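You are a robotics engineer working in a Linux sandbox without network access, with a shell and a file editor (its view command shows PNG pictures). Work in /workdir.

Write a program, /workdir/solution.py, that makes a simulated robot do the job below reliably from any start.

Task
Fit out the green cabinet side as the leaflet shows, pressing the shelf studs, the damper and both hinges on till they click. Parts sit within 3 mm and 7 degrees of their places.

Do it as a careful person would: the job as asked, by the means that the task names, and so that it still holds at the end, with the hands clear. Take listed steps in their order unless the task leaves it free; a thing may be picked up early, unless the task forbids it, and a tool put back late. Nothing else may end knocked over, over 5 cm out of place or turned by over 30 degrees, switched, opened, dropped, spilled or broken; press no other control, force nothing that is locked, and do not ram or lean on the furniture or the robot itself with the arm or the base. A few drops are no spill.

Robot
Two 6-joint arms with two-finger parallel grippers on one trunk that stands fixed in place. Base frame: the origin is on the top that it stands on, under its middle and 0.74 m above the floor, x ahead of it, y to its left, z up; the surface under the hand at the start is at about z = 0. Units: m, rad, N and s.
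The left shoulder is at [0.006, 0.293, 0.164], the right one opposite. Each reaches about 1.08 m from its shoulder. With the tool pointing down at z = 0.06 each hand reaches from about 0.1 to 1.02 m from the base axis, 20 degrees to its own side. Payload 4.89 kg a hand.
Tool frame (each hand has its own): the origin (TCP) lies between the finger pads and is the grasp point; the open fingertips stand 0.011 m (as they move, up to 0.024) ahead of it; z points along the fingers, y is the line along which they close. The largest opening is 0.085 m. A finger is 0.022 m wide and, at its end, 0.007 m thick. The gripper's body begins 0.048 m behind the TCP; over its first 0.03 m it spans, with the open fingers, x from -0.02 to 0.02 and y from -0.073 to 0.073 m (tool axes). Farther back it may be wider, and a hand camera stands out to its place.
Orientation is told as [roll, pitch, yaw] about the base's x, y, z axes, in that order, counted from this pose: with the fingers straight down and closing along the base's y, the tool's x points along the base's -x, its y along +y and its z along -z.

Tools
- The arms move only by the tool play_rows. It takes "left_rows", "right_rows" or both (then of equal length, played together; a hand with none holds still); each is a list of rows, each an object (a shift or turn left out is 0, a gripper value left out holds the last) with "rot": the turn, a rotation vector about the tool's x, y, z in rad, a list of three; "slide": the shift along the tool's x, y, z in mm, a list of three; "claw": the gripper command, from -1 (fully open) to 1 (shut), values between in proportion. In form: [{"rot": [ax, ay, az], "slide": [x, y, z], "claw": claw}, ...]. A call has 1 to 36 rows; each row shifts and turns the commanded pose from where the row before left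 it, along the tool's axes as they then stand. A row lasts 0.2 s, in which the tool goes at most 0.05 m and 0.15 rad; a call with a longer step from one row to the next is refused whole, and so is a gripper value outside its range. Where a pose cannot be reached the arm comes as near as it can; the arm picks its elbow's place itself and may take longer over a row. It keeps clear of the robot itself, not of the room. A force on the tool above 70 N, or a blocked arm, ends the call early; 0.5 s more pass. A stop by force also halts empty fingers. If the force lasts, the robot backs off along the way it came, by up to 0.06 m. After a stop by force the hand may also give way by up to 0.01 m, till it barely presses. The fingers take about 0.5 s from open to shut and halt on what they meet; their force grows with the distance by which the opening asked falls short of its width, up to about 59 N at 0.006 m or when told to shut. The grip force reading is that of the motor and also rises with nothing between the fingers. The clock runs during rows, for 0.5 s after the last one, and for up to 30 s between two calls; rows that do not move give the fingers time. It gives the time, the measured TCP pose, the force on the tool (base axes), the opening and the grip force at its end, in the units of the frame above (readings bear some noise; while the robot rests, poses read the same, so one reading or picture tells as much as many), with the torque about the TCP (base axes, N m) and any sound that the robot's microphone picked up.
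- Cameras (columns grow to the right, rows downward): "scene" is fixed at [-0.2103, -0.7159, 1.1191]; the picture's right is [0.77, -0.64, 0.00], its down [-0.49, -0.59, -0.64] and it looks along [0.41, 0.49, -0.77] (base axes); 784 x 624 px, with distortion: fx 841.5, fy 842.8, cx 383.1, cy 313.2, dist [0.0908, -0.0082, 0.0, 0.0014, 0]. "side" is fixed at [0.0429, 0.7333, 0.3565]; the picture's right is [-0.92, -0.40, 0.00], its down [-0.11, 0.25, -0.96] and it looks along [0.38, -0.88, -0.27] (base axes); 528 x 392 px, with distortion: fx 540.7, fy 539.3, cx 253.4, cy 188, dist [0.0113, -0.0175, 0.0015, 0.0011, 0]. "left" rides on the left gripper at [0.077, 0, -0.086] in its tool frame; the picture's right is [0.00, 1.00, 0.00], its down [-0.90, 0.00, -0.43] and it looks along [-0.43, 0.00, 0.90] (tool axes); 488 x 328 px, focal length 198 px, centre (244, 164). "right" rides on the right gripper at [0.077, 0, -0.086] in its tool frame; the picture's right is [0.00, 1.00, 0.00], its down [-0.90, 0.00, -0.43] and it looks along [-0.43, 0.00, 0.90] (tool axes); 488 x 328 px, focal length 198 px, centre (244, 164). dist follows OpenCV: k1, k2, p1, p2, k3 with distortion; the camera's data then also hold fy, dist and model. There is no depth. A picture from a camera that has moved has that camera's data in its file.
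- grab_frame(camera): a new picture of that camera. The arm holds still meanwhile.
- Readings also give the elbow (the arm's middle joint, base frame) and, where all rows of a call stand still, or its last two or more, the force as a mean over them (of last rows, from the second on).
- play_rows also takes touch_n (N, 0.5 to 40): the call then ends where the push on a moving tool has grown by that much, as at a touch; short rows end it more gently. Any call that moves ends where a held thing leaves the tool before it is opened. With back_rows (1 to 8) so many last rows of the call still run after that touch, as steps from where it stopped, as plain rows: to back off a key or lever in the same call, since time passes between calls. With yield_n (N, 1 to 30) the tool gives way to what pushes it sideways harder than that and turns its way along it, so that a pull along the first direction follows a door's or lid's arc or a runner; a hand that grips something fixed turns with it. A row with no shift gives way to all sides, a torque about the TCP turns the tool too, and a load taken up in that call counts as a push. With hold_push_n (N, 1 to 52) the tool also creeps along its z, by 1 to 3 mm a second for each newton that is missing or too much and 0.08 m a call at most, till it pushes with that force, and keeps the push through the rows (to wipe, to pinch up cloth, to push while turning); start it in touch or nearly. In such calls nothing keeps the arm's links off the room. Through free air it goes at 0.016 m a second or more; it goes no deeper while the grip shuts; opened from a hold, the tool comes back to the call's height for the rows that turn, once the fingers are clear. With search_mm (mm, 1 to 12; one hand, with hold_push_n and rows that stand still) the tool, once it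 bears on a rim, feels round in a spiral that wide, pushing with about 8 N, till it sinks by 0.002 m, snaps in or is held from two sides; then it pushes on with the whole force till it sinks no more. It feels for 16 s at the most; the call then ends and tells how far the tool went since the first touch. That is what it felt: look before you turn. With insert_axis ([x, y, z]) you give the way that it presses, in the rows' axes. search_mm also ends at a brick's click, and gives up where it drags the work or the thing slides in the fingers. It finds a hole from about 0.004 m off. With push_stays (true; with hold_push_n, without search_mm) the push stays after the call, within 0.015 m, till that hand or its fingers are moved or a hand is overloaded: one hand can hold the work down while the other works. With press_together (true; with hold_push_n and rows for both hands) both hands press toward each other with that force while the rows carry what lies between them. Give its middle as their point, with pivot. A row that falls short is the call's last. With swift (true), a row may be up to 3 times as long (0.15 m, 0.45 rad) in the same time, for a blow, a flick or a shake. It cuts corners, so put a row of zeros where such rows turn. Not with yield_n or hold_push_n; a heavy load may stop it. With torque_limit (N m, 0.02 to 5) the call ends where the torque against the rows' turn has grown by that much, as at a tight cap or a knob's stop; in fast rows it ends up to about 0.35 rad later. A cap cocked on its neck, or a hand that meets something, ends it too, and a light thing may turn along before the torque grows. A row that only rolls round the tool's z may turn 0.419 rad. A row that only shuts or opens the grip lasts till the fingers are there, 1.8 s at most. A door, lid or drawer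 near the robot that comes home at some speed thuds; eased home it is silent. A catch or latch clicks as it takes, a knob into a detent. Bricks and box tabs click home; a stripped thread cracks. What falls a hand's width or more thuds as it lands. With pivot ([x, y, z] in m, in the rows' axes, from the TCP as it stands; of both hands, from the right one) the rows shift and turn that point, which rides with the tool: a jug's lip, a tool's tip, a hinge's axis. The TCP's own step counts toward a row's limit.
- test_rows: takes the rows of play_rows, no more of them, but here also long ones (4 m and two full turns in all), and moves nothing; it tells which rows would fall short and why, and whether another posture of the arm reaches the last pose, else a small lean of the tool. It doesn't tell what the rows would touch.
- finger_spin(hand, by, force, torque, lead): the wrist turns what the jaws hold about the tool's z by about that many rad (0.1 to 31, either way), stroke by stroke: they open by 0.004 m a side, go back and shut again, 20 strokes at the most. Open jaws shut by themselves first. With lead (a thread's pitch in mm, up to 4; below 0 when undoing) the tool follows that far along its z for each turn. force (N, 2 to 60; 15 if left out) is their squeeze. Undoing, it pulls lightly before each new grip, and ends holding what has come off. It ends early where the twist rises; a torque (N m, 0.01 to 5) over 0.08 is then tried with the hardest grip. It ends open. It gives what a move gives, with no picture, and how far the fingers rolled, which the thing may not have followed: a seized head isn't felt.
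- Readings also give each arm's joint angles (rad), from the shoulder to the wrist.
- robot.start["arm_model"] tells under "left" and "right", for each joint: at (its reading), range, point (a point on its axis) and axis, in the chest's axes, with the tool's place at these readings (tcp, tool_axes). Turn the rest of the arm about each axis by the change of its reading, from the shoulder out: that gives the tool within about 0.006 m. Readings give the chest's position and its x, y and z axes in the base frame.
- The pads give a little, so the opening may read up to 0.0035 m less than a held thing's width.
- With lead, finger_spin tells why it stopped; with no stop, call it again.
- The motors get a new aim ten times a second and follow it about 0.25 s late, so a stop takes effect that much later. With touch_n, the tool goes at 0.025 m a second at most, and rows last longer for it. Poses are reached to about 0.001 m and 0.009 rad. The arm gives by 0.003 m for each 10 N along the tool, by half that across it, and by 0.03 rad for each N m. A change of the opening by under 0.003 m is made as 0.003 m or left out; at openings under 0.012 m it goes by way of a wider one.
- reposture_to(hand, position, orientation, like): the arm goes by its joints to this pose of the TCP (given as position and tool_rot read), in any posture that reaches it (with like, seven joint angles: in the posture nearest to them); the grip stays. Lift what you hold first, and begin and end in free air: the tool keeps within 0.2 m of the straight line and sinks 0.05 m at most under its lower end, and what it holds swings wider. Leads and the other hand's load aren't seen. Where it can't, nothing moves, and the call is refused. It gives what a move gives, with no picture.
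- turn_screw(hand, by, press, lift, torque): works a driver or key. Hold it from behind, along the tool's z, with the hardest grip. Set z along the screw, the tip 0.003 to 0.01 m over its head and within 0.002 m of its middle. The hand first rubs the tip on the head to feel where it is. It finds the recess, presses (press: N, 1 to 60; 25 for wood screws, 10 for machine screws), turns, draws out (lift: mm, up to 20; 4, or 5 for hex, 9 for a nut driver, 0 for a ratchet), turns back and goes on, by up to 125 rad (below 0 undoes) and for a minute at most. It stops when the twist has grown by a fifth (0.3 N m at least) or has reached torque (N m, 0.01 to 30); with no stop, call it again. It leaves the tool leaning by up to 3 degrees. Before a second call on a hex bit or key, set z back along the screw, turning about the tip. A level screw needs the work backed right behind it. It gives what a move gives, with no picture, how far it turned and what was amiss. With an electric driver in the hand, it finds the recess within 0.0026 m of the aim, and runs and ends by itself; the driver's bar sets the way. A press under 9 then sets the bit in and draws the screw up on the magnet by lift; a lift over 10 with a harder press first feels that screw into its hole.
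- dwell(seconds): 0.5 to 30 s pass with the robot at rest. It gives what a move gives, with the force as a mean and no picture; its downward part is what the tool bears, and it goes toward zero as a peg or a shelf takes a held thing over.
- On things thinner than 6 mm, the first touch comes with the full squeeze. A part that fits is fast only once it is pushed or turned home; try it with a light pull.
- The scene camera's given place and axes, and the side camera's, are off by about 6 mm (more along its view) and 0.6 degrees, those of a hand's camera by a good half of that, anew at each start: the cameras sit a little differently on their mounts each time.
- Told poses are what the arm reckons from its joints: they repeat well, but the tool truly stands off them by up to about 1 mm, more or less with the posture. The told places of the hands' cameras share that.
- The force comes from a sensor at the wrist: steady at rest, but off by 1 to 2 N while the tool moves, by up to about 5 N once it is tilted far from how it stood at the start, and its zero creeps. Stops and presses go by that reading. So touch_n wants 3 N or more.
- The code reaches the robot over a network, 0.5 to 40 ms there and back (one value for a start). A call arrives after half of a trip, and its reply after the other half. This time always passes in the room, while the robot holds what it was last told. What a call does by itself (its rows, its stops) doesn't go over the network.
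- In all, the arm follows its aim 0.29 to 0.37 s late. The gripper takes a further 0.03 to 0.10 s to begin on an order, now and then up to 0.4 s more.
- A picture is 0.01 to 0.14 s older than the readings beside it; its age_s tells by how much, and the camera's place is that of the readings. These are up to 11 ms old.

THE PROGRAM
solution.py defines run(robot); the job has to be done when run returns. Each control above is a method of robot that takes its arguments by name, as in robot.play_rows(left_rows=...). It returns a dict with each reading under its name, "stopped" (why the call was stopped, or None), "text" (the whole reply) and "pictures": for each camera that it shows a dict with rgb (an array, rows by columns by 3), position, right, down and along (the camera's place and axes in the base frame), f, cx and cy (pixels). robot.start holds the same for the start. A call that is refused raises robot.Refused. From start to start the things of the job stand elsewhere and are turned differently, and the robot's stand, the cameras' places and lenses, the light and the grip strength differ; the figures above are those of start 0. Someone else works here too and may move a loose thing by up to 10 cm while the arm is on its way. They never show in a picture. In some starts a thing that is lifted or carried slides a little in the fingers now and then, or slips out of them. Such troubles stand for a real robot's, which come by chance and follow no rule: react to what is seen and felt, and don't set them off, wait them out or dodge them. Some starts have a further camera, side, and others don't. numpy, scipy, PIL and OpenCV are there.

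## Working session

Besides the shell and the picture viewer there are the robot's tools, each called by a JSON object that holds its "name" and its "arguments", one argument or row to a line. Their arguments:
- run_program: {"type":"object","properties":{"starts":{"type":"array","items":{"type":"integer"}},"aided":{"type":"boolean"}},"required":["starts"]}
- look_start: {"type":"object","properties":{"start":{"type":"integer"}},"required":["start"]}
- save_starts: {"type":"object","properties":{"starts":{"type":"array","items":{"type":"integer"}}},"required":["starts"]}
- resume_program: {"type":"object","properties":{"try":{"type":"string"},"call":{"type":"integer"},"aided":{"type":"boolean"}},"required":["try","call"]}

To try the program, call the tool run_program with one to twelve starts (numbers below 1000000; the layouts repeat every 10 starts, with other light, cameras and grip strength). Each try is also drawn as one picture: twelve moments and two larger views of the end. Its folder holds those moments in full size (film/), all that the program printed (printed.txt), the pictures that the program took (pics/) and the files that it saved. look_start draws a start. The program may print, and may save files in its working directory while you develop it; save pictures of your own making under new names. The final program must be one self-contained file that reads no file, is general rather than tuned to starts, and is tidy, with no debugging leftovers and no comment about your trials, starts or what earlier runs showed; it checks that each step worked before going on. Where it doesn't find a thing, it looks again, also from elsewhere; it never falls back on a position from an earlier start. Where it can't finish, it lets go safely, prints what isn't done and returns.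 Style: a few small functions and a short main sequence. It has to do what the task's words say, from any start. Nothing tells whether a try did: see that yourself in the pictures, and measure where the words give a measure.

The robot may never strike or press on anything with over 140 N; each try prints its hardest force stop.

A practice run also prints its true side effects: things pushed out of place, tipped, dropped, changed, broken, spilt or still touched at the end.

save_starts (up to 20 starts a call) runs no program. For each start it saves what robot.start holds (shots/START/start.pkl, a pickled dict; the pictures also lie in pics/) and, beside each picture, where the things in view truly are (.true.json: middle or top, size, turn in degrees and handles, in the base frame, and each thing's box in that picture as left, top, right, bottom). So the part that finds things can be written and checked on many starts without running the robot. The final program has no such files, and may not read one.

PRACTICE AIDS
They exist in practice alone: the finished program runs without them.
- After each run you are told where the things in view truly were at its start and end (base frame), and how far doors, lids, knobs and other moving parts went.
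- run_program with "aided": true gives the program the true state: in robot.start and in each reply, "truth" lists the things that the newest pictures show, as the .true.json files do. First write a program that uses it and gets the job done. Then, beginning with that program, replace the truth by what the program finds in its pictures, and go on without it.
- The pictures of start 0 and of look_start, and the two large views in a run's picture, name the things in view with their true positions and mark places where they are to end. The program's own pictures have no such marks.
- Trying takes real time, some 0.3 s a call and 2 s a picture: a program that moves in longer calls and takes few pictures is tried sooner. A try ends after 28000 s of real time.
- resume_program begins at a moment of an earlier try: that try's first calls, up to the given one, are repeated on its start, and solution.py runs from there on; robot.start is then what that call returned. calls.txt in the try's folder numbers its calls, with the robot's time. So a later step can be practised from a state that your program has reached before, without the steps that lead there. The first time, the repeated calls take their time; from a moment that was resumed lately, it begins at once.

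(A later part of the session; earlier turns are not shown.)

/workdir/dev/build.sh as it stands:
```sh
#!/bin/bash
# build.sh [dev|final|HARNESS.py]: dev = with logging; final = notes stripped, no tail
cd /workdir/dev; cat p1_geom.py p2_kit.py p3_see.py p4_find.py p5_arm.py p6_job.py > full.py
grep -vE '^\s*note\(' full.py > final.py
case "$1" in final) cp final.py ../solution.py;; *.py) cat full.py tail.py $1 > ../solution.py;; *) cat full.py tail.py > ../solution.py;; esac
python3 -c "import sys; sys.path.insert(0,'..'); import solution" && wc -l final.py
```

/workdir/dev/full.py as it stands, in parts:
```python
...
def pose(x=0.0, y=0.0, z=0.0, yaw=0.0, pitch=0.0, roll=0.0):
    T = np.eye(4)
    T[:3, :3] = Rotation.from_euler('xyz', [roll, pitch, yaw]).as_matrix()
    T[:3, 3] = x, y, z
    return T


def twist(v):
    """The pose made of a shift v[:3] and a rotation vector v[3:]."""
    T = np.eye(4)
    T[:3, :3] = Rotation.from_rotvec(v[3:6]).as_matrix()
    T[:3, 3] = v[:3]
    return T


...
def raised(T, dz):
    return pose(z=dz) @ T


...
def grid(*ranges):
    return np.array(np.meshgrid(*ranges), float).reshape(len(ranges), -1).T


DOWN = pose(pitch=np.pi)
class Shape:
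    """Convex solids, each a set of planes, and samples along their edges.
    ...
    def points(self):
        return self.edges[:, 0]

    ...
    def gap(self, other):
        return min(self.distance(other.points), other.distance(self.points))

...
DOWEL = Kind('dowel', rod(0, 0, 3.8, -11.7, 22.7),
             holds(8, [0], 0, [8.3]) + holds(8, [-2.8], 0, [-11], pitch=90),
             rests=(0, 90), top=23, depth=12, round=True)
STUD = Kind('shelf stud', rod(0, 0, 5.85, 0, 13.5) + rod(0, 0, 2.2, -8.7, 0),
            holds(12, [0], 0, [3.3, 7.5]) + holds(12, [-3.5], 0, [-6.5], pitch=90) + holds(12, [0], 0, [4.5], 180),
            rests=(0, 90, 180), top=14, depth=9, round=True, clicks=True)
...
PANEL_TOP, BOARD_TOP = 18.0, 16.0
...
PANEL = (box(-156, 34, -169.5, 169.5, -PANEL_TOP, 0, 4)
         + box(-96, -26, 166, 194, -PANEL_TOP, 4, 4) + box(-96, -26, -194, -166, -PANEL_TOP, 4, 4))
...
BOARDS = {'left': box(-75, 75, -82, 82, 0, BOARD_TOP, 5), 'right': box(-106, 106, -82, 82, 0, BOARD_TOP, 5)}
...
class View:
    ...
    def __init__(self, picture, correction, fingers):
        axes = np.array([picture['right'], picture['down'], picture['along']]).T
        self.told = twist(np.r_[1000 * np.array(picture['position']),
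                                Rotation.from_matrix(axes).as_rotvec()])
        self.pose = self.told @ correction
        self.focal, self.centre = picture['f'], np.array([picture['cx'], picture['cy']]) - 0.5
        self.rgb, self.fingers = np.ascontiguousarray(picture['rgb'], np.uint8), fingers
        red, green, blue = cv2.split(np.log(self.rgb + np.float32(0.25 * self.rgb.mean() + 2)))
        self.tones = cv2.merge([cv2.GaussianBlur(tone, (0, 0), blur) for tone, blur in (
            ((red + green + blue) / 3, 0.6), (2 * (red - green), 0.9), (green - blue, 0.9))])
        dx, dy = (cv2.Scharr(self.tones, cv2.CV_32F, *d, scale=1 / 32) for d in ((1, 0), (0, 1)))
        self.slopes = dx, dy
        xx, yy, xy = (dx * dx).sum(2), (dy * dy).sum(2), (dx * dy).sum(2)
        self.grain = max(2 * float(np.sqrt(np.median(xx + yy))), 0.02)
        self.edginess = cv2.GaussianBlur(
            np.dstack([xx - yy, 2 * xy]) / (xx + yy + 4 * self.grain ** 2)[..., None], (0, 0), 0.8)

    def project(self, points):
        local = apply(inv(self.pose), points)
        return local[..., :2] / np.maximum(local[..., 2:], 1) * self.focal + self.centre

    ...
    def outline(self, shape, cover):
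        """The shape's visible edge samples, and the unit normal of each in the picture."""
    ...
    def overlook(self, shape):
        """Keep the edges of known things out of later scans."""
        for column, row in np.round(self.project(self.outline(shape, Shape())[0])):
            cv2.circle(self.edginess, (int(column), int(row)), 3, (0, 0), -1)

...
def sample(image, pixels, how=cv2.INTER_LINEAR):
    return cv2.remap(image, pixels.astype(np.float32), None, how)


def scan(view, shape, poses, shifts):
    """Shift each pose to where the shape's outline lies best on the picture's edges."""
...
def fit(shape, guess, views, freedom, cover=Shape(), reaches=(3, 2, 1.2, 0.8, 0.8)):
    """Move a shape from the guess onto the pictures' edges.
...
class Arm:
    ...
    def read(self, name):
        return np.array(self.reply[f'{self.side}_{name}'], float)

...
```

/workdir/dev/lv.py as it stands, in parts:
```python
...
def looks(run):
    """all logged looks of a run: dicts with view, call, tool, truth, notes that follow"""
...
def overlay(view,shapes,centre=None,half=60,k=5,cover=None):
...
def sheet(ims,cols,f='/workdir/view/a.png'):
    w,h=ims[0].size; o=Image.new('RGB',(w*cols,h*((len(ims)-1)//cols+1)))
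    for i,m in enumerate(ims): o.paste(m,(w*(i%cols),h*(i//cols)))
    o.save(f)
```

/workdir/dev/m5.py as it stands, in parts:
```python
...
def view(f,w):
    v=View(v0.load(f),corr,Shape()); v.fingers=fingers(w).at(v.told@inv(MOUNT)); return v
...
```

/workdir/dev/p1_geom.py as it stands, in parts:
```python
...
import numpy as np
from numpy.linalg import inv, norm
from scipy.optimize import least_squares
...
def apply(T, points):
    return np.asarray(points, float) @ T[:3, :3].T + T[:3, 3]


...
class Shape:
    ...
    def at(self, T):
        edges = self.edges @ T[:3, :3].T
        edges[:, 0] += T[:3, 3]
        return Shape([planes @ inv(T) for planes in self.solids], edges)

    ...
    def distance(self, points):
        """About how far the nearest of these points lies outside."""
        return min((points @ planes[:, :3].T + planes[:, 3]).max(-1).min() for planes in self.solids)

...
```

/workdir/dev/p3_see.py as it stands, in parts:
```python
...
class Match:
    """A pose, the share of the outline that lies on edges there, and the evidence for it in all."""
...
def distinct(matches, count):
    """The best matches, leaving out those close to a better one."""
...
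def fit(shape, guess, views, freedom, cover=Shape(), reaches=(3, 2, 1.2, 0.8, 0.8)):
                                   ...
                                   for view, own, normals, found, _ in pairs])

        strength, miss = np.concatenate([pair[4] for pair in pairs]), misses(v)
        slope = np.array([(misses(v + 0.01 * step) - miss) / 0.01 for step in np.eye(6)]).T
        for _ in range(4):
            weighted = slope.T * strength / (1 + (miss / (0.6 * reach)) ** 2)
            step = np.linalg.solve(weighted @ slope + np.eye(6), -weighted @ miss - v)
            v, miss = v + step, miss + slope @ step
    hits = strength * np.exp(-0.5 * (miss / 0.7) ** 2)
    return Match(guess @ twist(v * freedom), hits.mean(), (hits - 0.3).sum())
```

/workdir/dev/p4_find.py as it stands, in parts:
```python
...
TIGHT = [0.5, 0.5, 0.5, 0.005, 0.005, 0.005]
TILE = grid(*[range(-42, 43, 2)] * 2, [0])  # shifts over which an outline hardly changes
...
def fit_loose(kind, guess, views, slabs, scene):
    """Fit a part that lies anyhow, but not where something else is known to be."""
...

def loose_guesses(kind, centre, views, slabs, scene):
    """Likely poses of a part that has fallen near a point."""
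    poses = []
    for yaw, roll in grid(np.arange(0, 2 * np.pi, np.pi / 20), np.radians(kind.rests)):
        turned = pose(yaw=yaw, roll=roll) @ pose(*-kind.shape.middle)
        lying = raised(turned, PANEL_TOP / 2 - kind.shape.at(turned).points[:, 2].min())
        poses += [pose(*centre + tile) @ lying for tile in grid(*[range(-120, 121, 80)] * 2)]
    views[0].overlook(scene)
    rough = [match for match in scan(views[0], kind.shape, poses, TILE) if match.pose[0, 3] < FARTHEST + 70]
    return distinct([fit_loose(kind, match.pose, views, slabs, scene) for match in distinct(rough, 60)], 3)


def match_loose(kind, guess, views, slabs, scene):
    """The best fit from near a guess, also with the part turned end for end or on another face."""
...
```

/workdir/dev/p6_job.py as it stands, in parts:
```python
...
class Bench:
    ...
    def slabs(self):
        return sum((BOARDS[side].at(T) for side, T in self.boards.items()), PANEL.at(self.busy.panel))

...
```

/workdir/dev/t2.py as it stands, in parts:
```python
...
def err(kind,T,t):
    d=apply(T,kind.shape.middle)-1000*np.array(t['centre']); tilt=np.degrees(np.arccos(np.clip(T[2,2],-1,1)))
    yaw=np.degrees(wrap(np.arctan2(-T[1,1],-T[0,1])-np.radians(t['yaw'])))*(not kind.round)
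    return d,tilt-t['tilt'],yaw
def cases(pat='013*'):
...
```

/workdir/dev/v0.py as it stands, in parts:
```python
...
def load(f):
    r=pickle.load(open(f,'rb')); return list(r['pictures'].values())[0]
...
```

View /workdir/view/a.png

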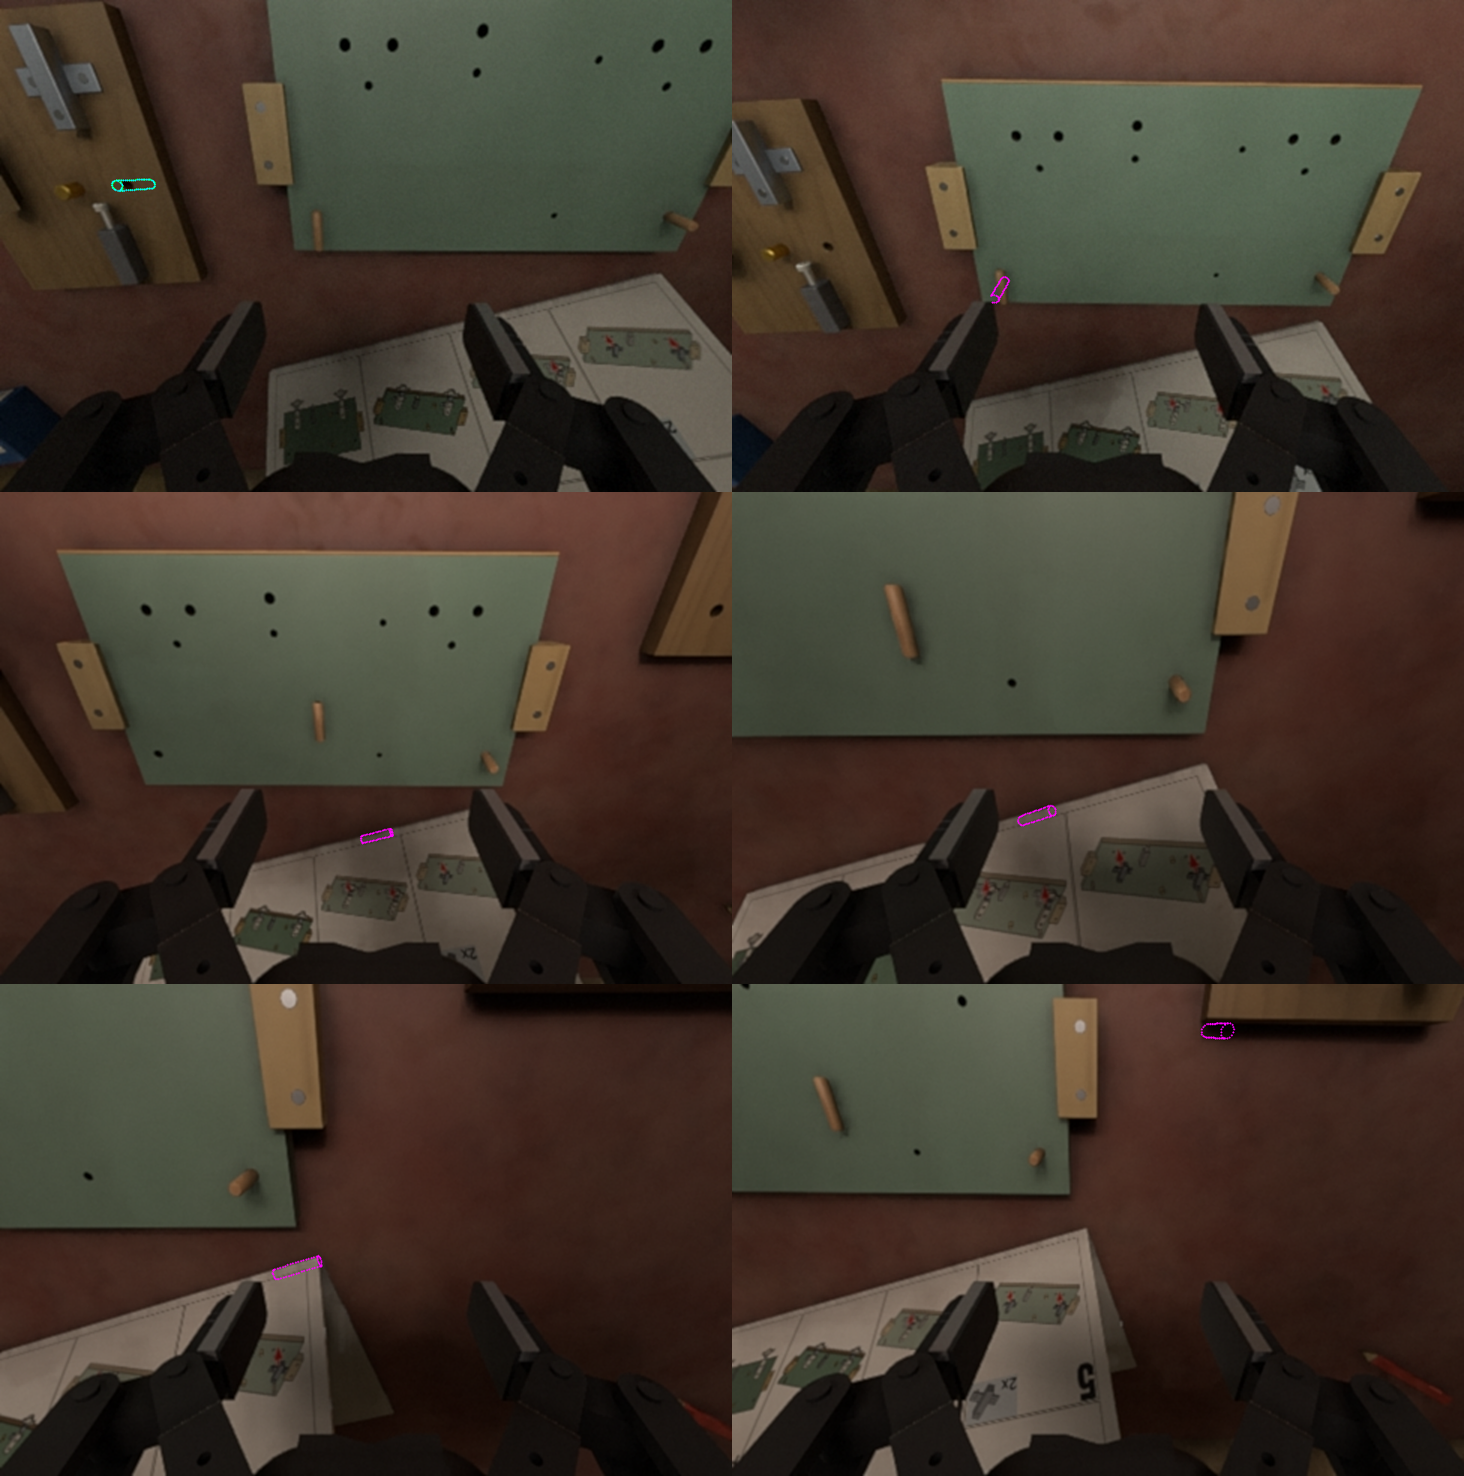

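```bash
cd /workdir/dev; python3 - <<'E'
import pickle,numpy as np
from full import *
L=pickle.load(open('../runs/015_start8/log.pkl','rb'))
C={e[1]:e for e in L if e[0]=='call'}
print(C[114][4]); 
T=pose(402.4,-227.9,100.3,*np.radians([-0.8,-0.7,3.3]))@DOWN
for r in C[114][3]['right_rows']:
    T=T@twist(np.r_[r.get('slide',[0,0,0]),r.get('rot',[0,0,0])]); print(T[:3,3].round(),T[:3,2].round(2),T[:3,0].round(2))
E
cat x1.py; cat ../runs/014_start9/printed.txt | cut -c1-300 | head -40
```

```text
time_s: 161.4
left_position: [0.3444, 0.6111, 0.3013]
left_tool_rot: [0.002, 0.002, 0.993]
left_wrist_force: [0.3, 0.5, 0.1]
left_moment: [-0.05, 0.02, 0.0]
left_gripper_width: 0.0608
left_gripper_force: 0.1
left_joint angles: [-0.993, -0.428, 0.0, 2.018, 1.588, 1.573, 0.0]
left_elbow: [-0.0299, 0.2692, 0.5511]
right_position: [0.403, -0.1751, 0.2796]
right_tool_rot: [0.227, -1.503, 1.953]
right_wrist_force: [-1.0, 3.2, -0.6]
right_moment: [-0.07, 0.03, 0.1]
right_gripper_width: 0.0081
right_gripper_force: 53.8
right_joint angles: [-0.183, 0.255, 0.0, 1.794, 0.569, 0.796, -3.061]
right_elbow: [0.1671, -0.433, 0.575]
right hand out of reach, approached as far as the arm can: row 27 (row 27: joint 6 at its end (1 is at the shoulder); short by 0.003 m and 0.07 rad)
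right joints allow a turn about the tool's z of: [6.109, 0.0]
chest position: [0.0002, 0.0001, 0.164]
chest axes: [[1.0, 0.0001, 0.0], [-0.0001, 1.0, 0.0], [0.0, 0.0, 1.0]]
[ 407. -231.  112.] [ 0.01  0.05 -1.  ] [-0.99 -0.12 -0.02]
[ 412. -233.  123.] [ 0.01  0.05 -1.  ] [-0.97 -0.26 -0.02]
[ 416. -236.  134.] [ 0.01  0.05 -1.  ] [-0.92 -0.39 -0.03]
[ 421. -239.  145.] [ 0.01  0.04 -1.  ] [-0.86 -0.51 -0.03]
[ 425. -242.  156.] [ 0.01  0.04 -1.  ] [-0.78 -0.62 -0.03]
[ 430. -245.  168.] [ 0.01  0.04 -1.  ] [-0.69 -0.72 -0.03]
[ 434. -248.  179.] [ 0.01  0.03 -1.  ] [-0.58 -0.81 -0.03]
[ 439. -251.  190.] [ 0.01  0.03 -1.  ] [-0.47 -0.88 -0.03]
[ 444. -255.  201.] [ 0.01  0.02 -1.  ] [-0.34 -0.94 -0.03]
[ 448. -258.  213.] [ 0.01  0.02 -1.  ] [-0.21 -0.98 -0.02]
[ 453. -261.  224.] [ 0.    0.02 -1.  ] [-0.08 -1.   -0.02]
[ 457. -265.  235.] [ 0.    0.01 -1.  ] [ 0.06 -1.   -0.01]
[ 462. -268.  246.] [ 0.    0.01 -1.  ] [ 0.2  -0.98 -0.01]
[ 466. -272.  258.] [ 0.    0.01 -1.  ] [ 0.33 -0.94 -0.01]
[ 471. -276.  269.] [ 0.  0. -1.] [ 0.46 -0.89 -0.  ]
[ 476. -279.  280.] [ 0. -0. -1.] [ 0.57 -0.82  0.  ]
[ 469. -269.  280.] [-0.08  0.12 -0.99] [ 0.57 -0.81 -0.14]
[ 462. -258.  280.] [-0.16  0.23 -0.96] [ 0.55 -0.79 -0.28]
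[ 455. -248.  280.] [-0.24  0.34 -0.91] [ 0.52 -0.75 -0.42]
[ 448. -238.  280.] [-0.31  0.44 -0.84] [ 0.48 -0.69 -0.54]
[ 442. -228.  280.] [-0.38  0.54 -0.76] [ 0.43 -0.62 -0.65]
[ 435. -218.  280.] [-0.43  0.62 -0.66] [ 0.38 -0.54 -0.76]
[ 428. -208.  280.] [-0.48  0.69 -0.54] [ 0.31 -0.44 -0.84]
[ 421. -199.  280.] [-0.52  0.74 -0.42] [ 0.24 -0.34 -0.91]
[ 415. -190.  280.] [-0.55  0.79 -0.28] [ 0.16 -0.23 -0.96]
[ 408. -181.  280.] [-0.57  0.81 -0.14] [ 0.08 -0.12 -0.99]
[ 401. -173.  280.] [-0.57  0.82 -0.  ] [ 0. -0. -1.]
[ 388. -153.  280.] [-0.57  0.82 -0.  ] [ 0. -0. -1.]
[ 375. -134.  280.] [-0.57  0.82 -0.  ] [ 0. -0. -1.]
[ 361. -115.  280.] [-0.57  0.82 -0.  ] [ 0. -0. -1.]
[ 361. -115.  280.] [-0.57  0.82 -0.  ] [ 0. -0. -1.]

def run(robot):
    bench = Bench(robot); L, R = bench.arms['left'], bench.arms['right']
    def st(arm, goal, tag): print(tag, arm.side, _fmt(inv(goal) @ arm.tool), arm.read('joint angles').round(2).tolist(), arm.read('wrist_force').tolist(), arm.reply['text'].split('chest axes')[1][56:200])
    def meet(arm, roll):
        heading = np.radians(-55 if arm is L else 125)
        return pose(330, -60, 260, heading) @ pose(pitch=-np.pi / 2) @ pose(yaw=roll) @ DOWN @ pose(z=-19)
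    for arm in (L, R):
        arm.follow(arm.line(raised(arm.tool, max(0, 330 - arm.tool[2, 3])))); arm.park()
    for rl, rr in ((0, np.pi), (-np.pi / 2, -np.pi / 2)):
        for arm, roll in ((L, rl), (R, rr)):
            goal = meet(arm, roll) @ pose(x=28 * (arm is R)); off = goal @ pose(z=-100)
            try:
                arm.follow(arm.arc(upright(off), off), 14 if arm is L else 30); st(arm, off, 'off')
                arm.follow(arm.line(goal, 15)); st(arm, goal, 'in')
            except Trouble as t: print(t); st(arm, goal, 'bad')
        robot.grab_frame(camera='scene'); R.look()
        for arm in (L, R): arm.follow(arm.line(arm.tool @ pose(z=-100)))
        for arm in (L, R):
            arm.follow(arm.arc(upright(arm.tool))); arm.park(); st(arm, arm.tool, 'parked')
off left [-2.1, 0.5, -0.1] r[-0.2, 19.5, -0.2] [0.52, -0.21, 0.0, 2.78, 3.77, 1.16, -0.15] [1.9, 1.3, -2.0] 
in left [0.4, -0.3, -0.1] r[0.2, -0.1, 0.1] [0.67, 0.46, 0.0, 2.5, 4.53, 1.27, -0.0] [2.4, 1.8, -2.2] 
off right [2.6, -0.7, 1.4] r[0.3, 0.2, -0.0] [-0.14, 0.28, 0.0, 1.78, 0.48, 0.76, -0.0] [1.6, 0.5, 3.8] 
in right [-0.7, 0.1, 0.1] r[-0.1, -0.2, -0.0] [0.03, 0.19, 0.0, 1.89, 0.52, 0.58, 0.0] [2.3, -0.1, 4.4] 
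parked left [0.0, 0.0, 0.0] r[0.0, -0.0, -0.0] [-1.0, -0.44, 0.0, 2.03, 1.58, 1.58, -0.0] [-0.2, -0.1, 0.2] 
parked right [0.0, -0.0, 0.0] r[0.0, 0.0, 0.0] [-1.0, -0.43, 0.0, 2.02, 1.59, 1.57, -0.0] [0.1, 0.2, 0.1] .0]]
off left [1.7, -0.5, 1.5] r[19.6, 0.3, 0.2] [0.52, -0.19, 0.0, 2.78, 3.79, 1.17, -1.73] [2.2, 1.2, -2.1] 
in left [-0.5, 0.0, -0.3] r[0.1, -0.0, 0.0] [0.67, 0.46, 0.0, 2.5, 4.53, 1.28, -1.57] [2.3, 1.8, -2.7] 
off right [-0.2, 0.6, -0.2] r[0.1, 0.0, -0.1] [-0.19, 0.26, 0.0, 1.89, 0.58, 0.8, -1.57] [2.0, 0.6, 3.8] .0]]
in right [0.1, -0.4, 0.3] r[-0.0, 0.1, -0.1] [-0.01, 0.17, 0.0, 2.0, 0.61, 0.62, -1.57] [1.8, 0.1, 4.5] 
parked left [0.0, -0.0, -0.0] r[0.0, -0.0, 0.0] [-1.0, -0.43, 0.0, 2.02, 1.59, 1.57, -0.01] [0.5, 0.1, 0.4] 
parked right [0.0, -0.0, 0.0] r[0.0, -0.0, -0.0] [-1.0, -0.44, 0.0, 2.02, 1.58, 1.58, 0.0] [0.5, 0.0, 0.3] .0]]
real 44 cpu 1
```

```bash
cd /workdir/dev; python3 - <<'E'
s=open('p3_see.py').read()
s=s.replace('''    hits = strength * np.exp(-0.5 * (miss / 0.7) ** 2)
    return Match(guess @ twist(v * freedom), hits.mean(), (hits - 0.3).sum())
''','''    hits, normals = strength * np.exp(-0.5 * (miss / 0.7) ** 2), np.concatenate([pair[2] for pair in pairs])
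    # Edges of all directions count alike, so that mere parallel lines don't pass for a long part.
    score = np.sqrt(abs(det(normals.T * hits @ normals)) / (det(normals.T @ normals) + 1))
    return Match(guess @ twist(v * freedom), score, (score - 0.3) * len(hits))
''')
open('p3_see.py','w').write(s)
s=open('p1_geom.py').read()
s=s.replace("import inv, norm","import det, inv, norm")
open('p1_geom.py','w').write(s)
s=open('p4_find.py').read()
s=s.replace('''    return distinct([fit_loose(kind, match.pose, views, slabs, scene) for match in distinct(rough, 60)], 3)
''','''    guesses = [on_ground(kind, match.pose, views[0], slabs) for match in distinct(rough, 60)]
    return distinct([fit_loose(kind, T, views, slabs, scene) for T in guesses], 3)
''')
s=s.replace('''def loose_guesses(''','''def on_ground(kind, T, view, slabs):
    """Move a part along its line of sight from half the slabs' height onto them, or down to the table."""
    middle = apply(T, kind.shape.middle)
    sight = view.pose[:3, 3] - middle
    shift = sight * PANEL_TOP / 2 / sight[2]
    on_slab = slabs.distance(np.r_[(middle + shift)[:2], PANEL_TOP / 2]) < 0
    return pose(*shift if on_slab else -shift) @ T


def loose_guesses(''')
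open('p4_find.py','w').write(s)
E
./build.sh
cat > t7.py <<'E'
from t2 import *
import sys
from multiprocessing import Pool
def slabs_of(S):
    n=S[0]['notes'][0]; return PANEL.at(S[0]['panel'])+BOARDS['left'].at(n[4])+BOARDS['right'].at(n[5])
CS=list(cases())
def one(j):
    r,kind,S,C,centre,scene,t=CS[j]
    if sys.argv[1]!='all' and not kind.round: return
    c=1000*np.array(t['centre']); inw=abs(c[:2]-centre).max()<160
    G=loose_guesses(kind,centre,[k['make']() for k in S],slabs_of(S),scene); E=[norm(err(kind,g.pose,t)[0])<20 for g in G]
    o='%s %s %d %s '%(r,kind.name[-6:],t['tilt'],'in' if inw else 'OUT')+' '.join('%s%.2f/%d'%('+' if e else '-',g.score,max(g.evidence,-99)) for e,g in zip(E,G))
    if any(E) and len(C)==3:
        m=match_loose(kind,G[E.index(True)].pose,[k['make']() for k in C],slabs_of(S),scene); e=err(kind,m.pose,t)
        o+=' fine %.2f'%m.score+(' %.1f t%.0f y%.0f'%(norm(e[0]),*e[1:]) if norm(e[0])>2.2 or abs(e[1])>4 or abs(e[2])>4 and t['tilt']!=90 else '')
    return o
with Pool(2) as p:
    for o in p.imap(one,range(len(CS))):
        if o: print(o)
E
time OMP_NUM_THREADS=1 python3 t7.py round
```

```text
1040 final.py
46 dowel 90 in +0.83/57 +0.83/57 -0.56/20 fine 0.76
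46 dowel 90 in +0.69/41 +0.69/41 -0.46/10 fine 0.65
46 f stud 90 in -0.37/4 -0.34/1 -0.31/1
46 f stud 0 in +0.85/41 +0.85/41 +0.85/41 fine 0.82
49 dowel 0 in +0.65/29 +0.65/29 +0.65/29 fine 0.75 2.3 t3 y0
49 dowel 90 in +0.71/47 +0.71/47 -0.50/16 fine 0.78
49 f stud 0 in +0.56/30 +0.55/30 +0.70/29 fine 0.82
49 f stud 90 in -0.27/-1 -0.27/-1 -0.26/-2
real	0m11.271s
user	0m21.745s
sys	0m0.175s
```

```bash
cd /workdir/dev; cat > t5.py <<'E'
from t2 import *
ims=[]
for r,kind,S,C,centre,scene,t in cases():
    if kind is STUD and t['tilt']==90:
        c=1000*np.array(t['centre']); print(r,t,centre)
        for k in S+C: ims.append(overlay(k['make'](),[],c,30,5))
sheet(ims,5)
K=looks('015_start8')
for i,k in enumerate(K):
    for n in k['notes']:
        if n[0]=='found':
            V=[q['make']() for q in K[i-2:i+1]]
            print(k['call'],n[1][:3,3].round(),'%.2f -> %.2f'%(n[2],fit(DOWEL.shape,n[1],V,TIGHT).score))
E
python3 t5.py
```

```text
46 {'name': 'shelf stud', 'centre': [0.403, -0.098, 0.024], 'size': [0.012, 0.012, 0.023], 'yaw': -6.0, 'tilt': 90, 'foot_top_z': [0.017, 0.031]} [406.5 -28.2]
49 {'name': 'shelf stud', 'centre': [0.412, 0.14, 0.006], 'size': [0.012, 0.012, 0.023], 'yaw': -1.0, 'tilt': 90, 'foot_top_z': [0.0, 0.012]} [377.4  68. ]
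86 [ 422. -227.   23.] 0.45 -> 0.35
92 [ 432. -227.   27.] 0.62 -> 0.60
106 [ 414. -227.   22.] 0.78 -> 0.73
132 [512. -21.   9.] 0.61 -> 0.50
146 [479.  81.   8.] 0.66 -> 0.59
160 [319. 192.  18.] 0.34 -> 0.31
166 [318. 193.  25.] 0.33 -> 0.31
172 [318. 193.  21.] 0.35 -> 0.31
182 [429.  88.   4.] 0.40 -> 0.28
189 [ 506. -136.   30.] 0.31 -> 0.30
195 [ 513. -131.   22.] 0.30 -> 0.29
206 [322. 321.   3.] 0.67 -> 0.33
222 [212. 344.  22.] 0.41 -> 0.38
228 [214. 345.  17.] 0.51 -> 0.34
```

View /workdir/view/a.png

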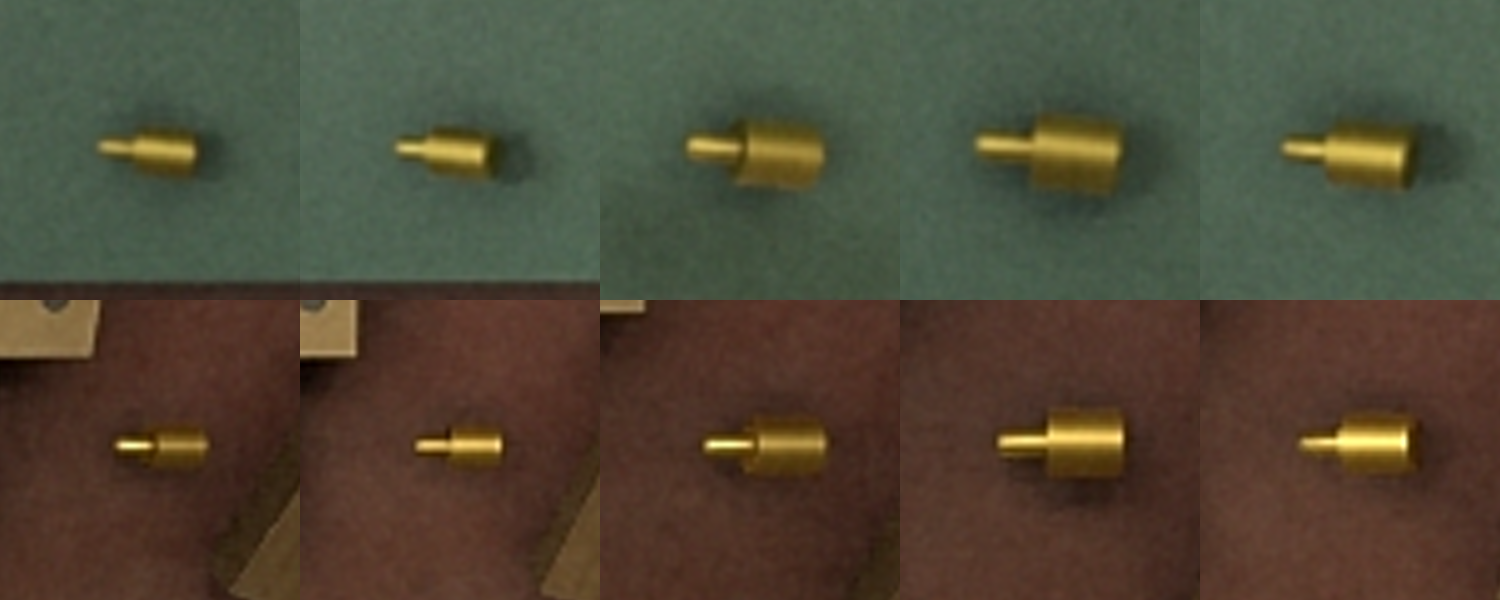

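```bash
cd /workdir/dev; cat > t5.py <<'E'
from t2 import *
def slabs_of(S):
    n=S[0]['notes'][0]; return PANEL.at(S[0]['panel'])+BOARDS['left'].at(n[4])+BOARDS['right'].at(n[5])
for r,kind,S,C,centre,scene,t in cases():
    c=1000*np.array(t['centre'])
    if kind.round:
        V=[k['make']() for k in S+C]
        print(r,kind.name,t['tilt'],[(sample(v.tones,v.project(c[None])[None])[0,0,2]).round(2) for v in V],[np.median(v.tones[...,2]).round(2) for v in V])
    if kind is STUD and t['tilt']==90:
        views=V[:2]; poses=[]
        for yaw, roll in grid(np.arange(0, 2 * np.pi, np.pi / 20), np.radians(kind.rests)):
            turned = pose(yaw=yaw, roll=roll) @ pose(*-kind.shape.middle)
            lying = raised(turned, PANEL_TOP / 2 - kind.shape.at(turned).points[:, 2].min())
            poses += [pose(*centre + tile) @ lying for tile in grid(*[range(-120, 121, 80)] * 2)]
        views[0].overlook(scene)
        R=distinct([m for m in scan(views[0], kind.shape, poses, TILE) if m.pose[0,3]<510],60)
        for i,m in enumerate(R):
            if norm(apply(m.pose,kind.shape.middle)-c)<25 and i<12:
                T=on_ground(kind,m.pose,views[0],slabs_of(S)); f=fit_loose(kind,T,views,slabs_of(S),scene)
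                print('  ',i,'%.2f'%m.score,m.pose[:3,2].round(1),(apply(T,kind.shape.middle)-c).round(),f.score,(apply(f.pose,kind.shape.middle)-c).round(),scene.gap(kind.shape.at(f.pose)))
K=looks('015_start8')
for i,k in enumerate(K):
    for n in k['notes']:
        if n[0]=='found':
            V=[q['make']() for q in K[i-2:i+1]]; c=apply(n[1],DOWEL.shape.middle)
            print(k['call'],[float((sample(v.tones,v.project(c[None])[None])[0,0,2]).round(2)) for v in V],[np.median(v.tones[...,2]).round(2) for v in V])
E
python3 t5.py | sed 's/np.float32//g' | sed -E 's/([0-9]\.[0-9]{2})[0-9]+/\1/g'
```

```text
46 dowel 90 [(0.33), (0.33), (0.35), (0.34), (0.37)] [(0.21), (0.21), (0.22), (0.21), (0.22)]
46 dowel 90 [(0.28), (0.27), (0.31), (0.32), (0.31)] [(0.16), (0.16), (0.16), (0.17), (0.17)]
46 shelf stud 90 [(0.66), (0.65), (0.69), (0.72), (0.68)] [(0.16), (0.16), (0.17), (0.16), (0.16)]
46 shelf stud 0 [(0.96), (0.76), (1.1), (0.8), (1.11)] [(0.21), (0.21), (0.22), (0.23), (0.23)]
49 dowel 0 [(0.32), (0.36), (0.34), (0.34), (0.4)] [(0.19), (0.19), (0.19), (0.2), (0.21)]
49 dowel 90 [(0.32), (0.32), (0.3), (0.31), (0.32)] [(0.18), (0.19), (0.19), (0.19), (0.19)]
49 shelf stud 0 [(0.76), (0.76), (0.84), (0.76), (0.75)] [(0.18), (0.18), (0.18), (0.19), (0.18)]
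49 shelf stud 90 [(0.94), (0.76), (0.94), (0.88), (0.74)] [(0.19), (0.19), (0.19), (0.2), (0.19)]
86 [0.31, 0.31, 0.31] [(0.17), (0.16), (0.16)]
92 [0.28, 0.33, 0.28] [(0.17), (0.16), (0.16)]
106 [0.34, 0.33, 0.31] [(0.17), (0.16), (0.16)]
132 [0.10, 0.10, 0.10] [(0.17), (0.17), (0.17)]
146 [0.10, 0.10, 0.10] [(0.17), (0.17), (0.18)]
160 [0.18, 0.21, 0.17] [(0.18), (0.18), (0.18)]
166 [0.17, 0.25, 0.15] [(0.18), (0.18), (0.18)]
172 [0.20, 0.30, 0.18] [(0.18), (0.18), (0.18)]
182 [0.18, 0.18, 0.18] [(0.17), (0.17), (0.17)]
189 [0.17, 0.17, 0.15] [(0.16), (0.16), (0.16)]
195 [0.17, 0.15, 0.15] [(0.17), (0.16), (0.16)]
206 [0.31, 0.31, 0.33] [(0.18), (0.18), (0.19)]
222 [0.23, 0.30, 0.28] [(0.17), (0.16), (0.15)]
228 [0.23, 0.31, 0.33] [(0.17), (0.16), (0.15)]
```

```bash
cd /workdir/dev; cat > t5.py <<'E'
from t2 import *
ims=[]
for r,kind,S,C,centre,scene,t in cases():
    c=1000*np.array(t['centre'])
    if kind is STUD and t['tilt']==90:
        views=[k['make']() for k in S]; poses=[]
        for yaw, roll in grid(np.arange(0, 2 * np.pi, np.pi / 20), np.radians(kind.rests)):
            turned = pose(yaw=yaw, roll=roll) @ pose(*-kind.shape.middle)
            lying = raised(turned, PANEL_TOP / 2 - kind.shape.at(turned).points[:, 2].min())
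            poses += [pose(*centre + tile) @ lying for tile in grid(*[range(-120, 121, 80)] * 2)]
        views[0].overlook(scene)
        A=sorted([m for m in scan(views[0], kind.shape, poses, TILE) if m.pose[0,3]<510],key=lambda m:-m.evidence)
        print([(round(m.score,2),round(m.evidence,1),m.pose[:3,3].round().tolist(),round(m.pose[2,2])) for m in A[:200:40]])
        N=[(i,m) for i,m in enumerate(A) if norm(apply(m.pose,kind.shape.middle)-c)<25]
        print([(i,round(m.score,2),round(m.evidence,1),m.pose[:3,2].round(1).tolist()) for i,m in N[:3]+[x for x in N if abs(x[1].pose[2,2])<.5][:3]])
        T=pose(*c,0,0,-np.pi/2)@pose(*-kind.shape.middle); print(len(views[0].outline(kind.shape.at(T),Shape())[0]),fit(kind.shape,T,views,TIGHT).score)
        ims.append(overlay(views[0],[kind.shape.at(T)],c,20,10))
sheet(ims,2)
E
python3 t5.py | sed 's/np.float64//g'
```

```text
[((0.38), (1.9), [280.0, -110.0, 22.0], -1), ((0.29), (1.4), [280.0, -110.0, 22.0], -1), ((0.24), (1.2), [288.0, 36.0, 22.0], -1), ((0.27), (1.1), [504.0, 54.0, 18.0], 1), ((0.22), (1.0), [288.0, -166.0, 22.0], -1)]
[(209, (0.25), (1.0), [-0.2, 1.0, 0.0]), (256, (0.2), (0.9), [0.2, -1.0, 0.0]), (278, (0.2), (0.9), [-0.9, -0.5, 0.0]), (209, (0.25), (1.0), [-0.2, 1.0, 0.0]), (256, (0.2), (0.9), [0.2, -1.0, 0.0]), (278, (0.2), (0.9), [-0.9, -0.5, 0.0])]
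54 0.6427370295181779
[((0.35), (1.7), [287.0, 10.0, 22.0], -1), ((0.35), (1.4), [469.0, -74.0, 18.0], 1), ((0.27), (1.3), [475.0, -90.0, 22.0], -1), ((0.25), (1.2), [309.0, 26.0, 22.0], -1), ((0.29), (1.1), [467.0, 140.0, 18.0], 1)]
[(167, (0.27), (1.1), [-0.2, -1.0, 0.0]), (218, (0.25), (1.0), [0.0, -1.0, 0.0]), (246, (0.24), (1.0), [-0.3, -1.0, 0.0]), (167, (0.27), (1.1), [-0.2, -1.0, 0.0]), (218, (0.25), (1.0), [0.0, -1.0, 0.0]), (246, (0.24), (1.0), [-0.3, -1.0, 0.0])]
68 0.6247685221832929
```

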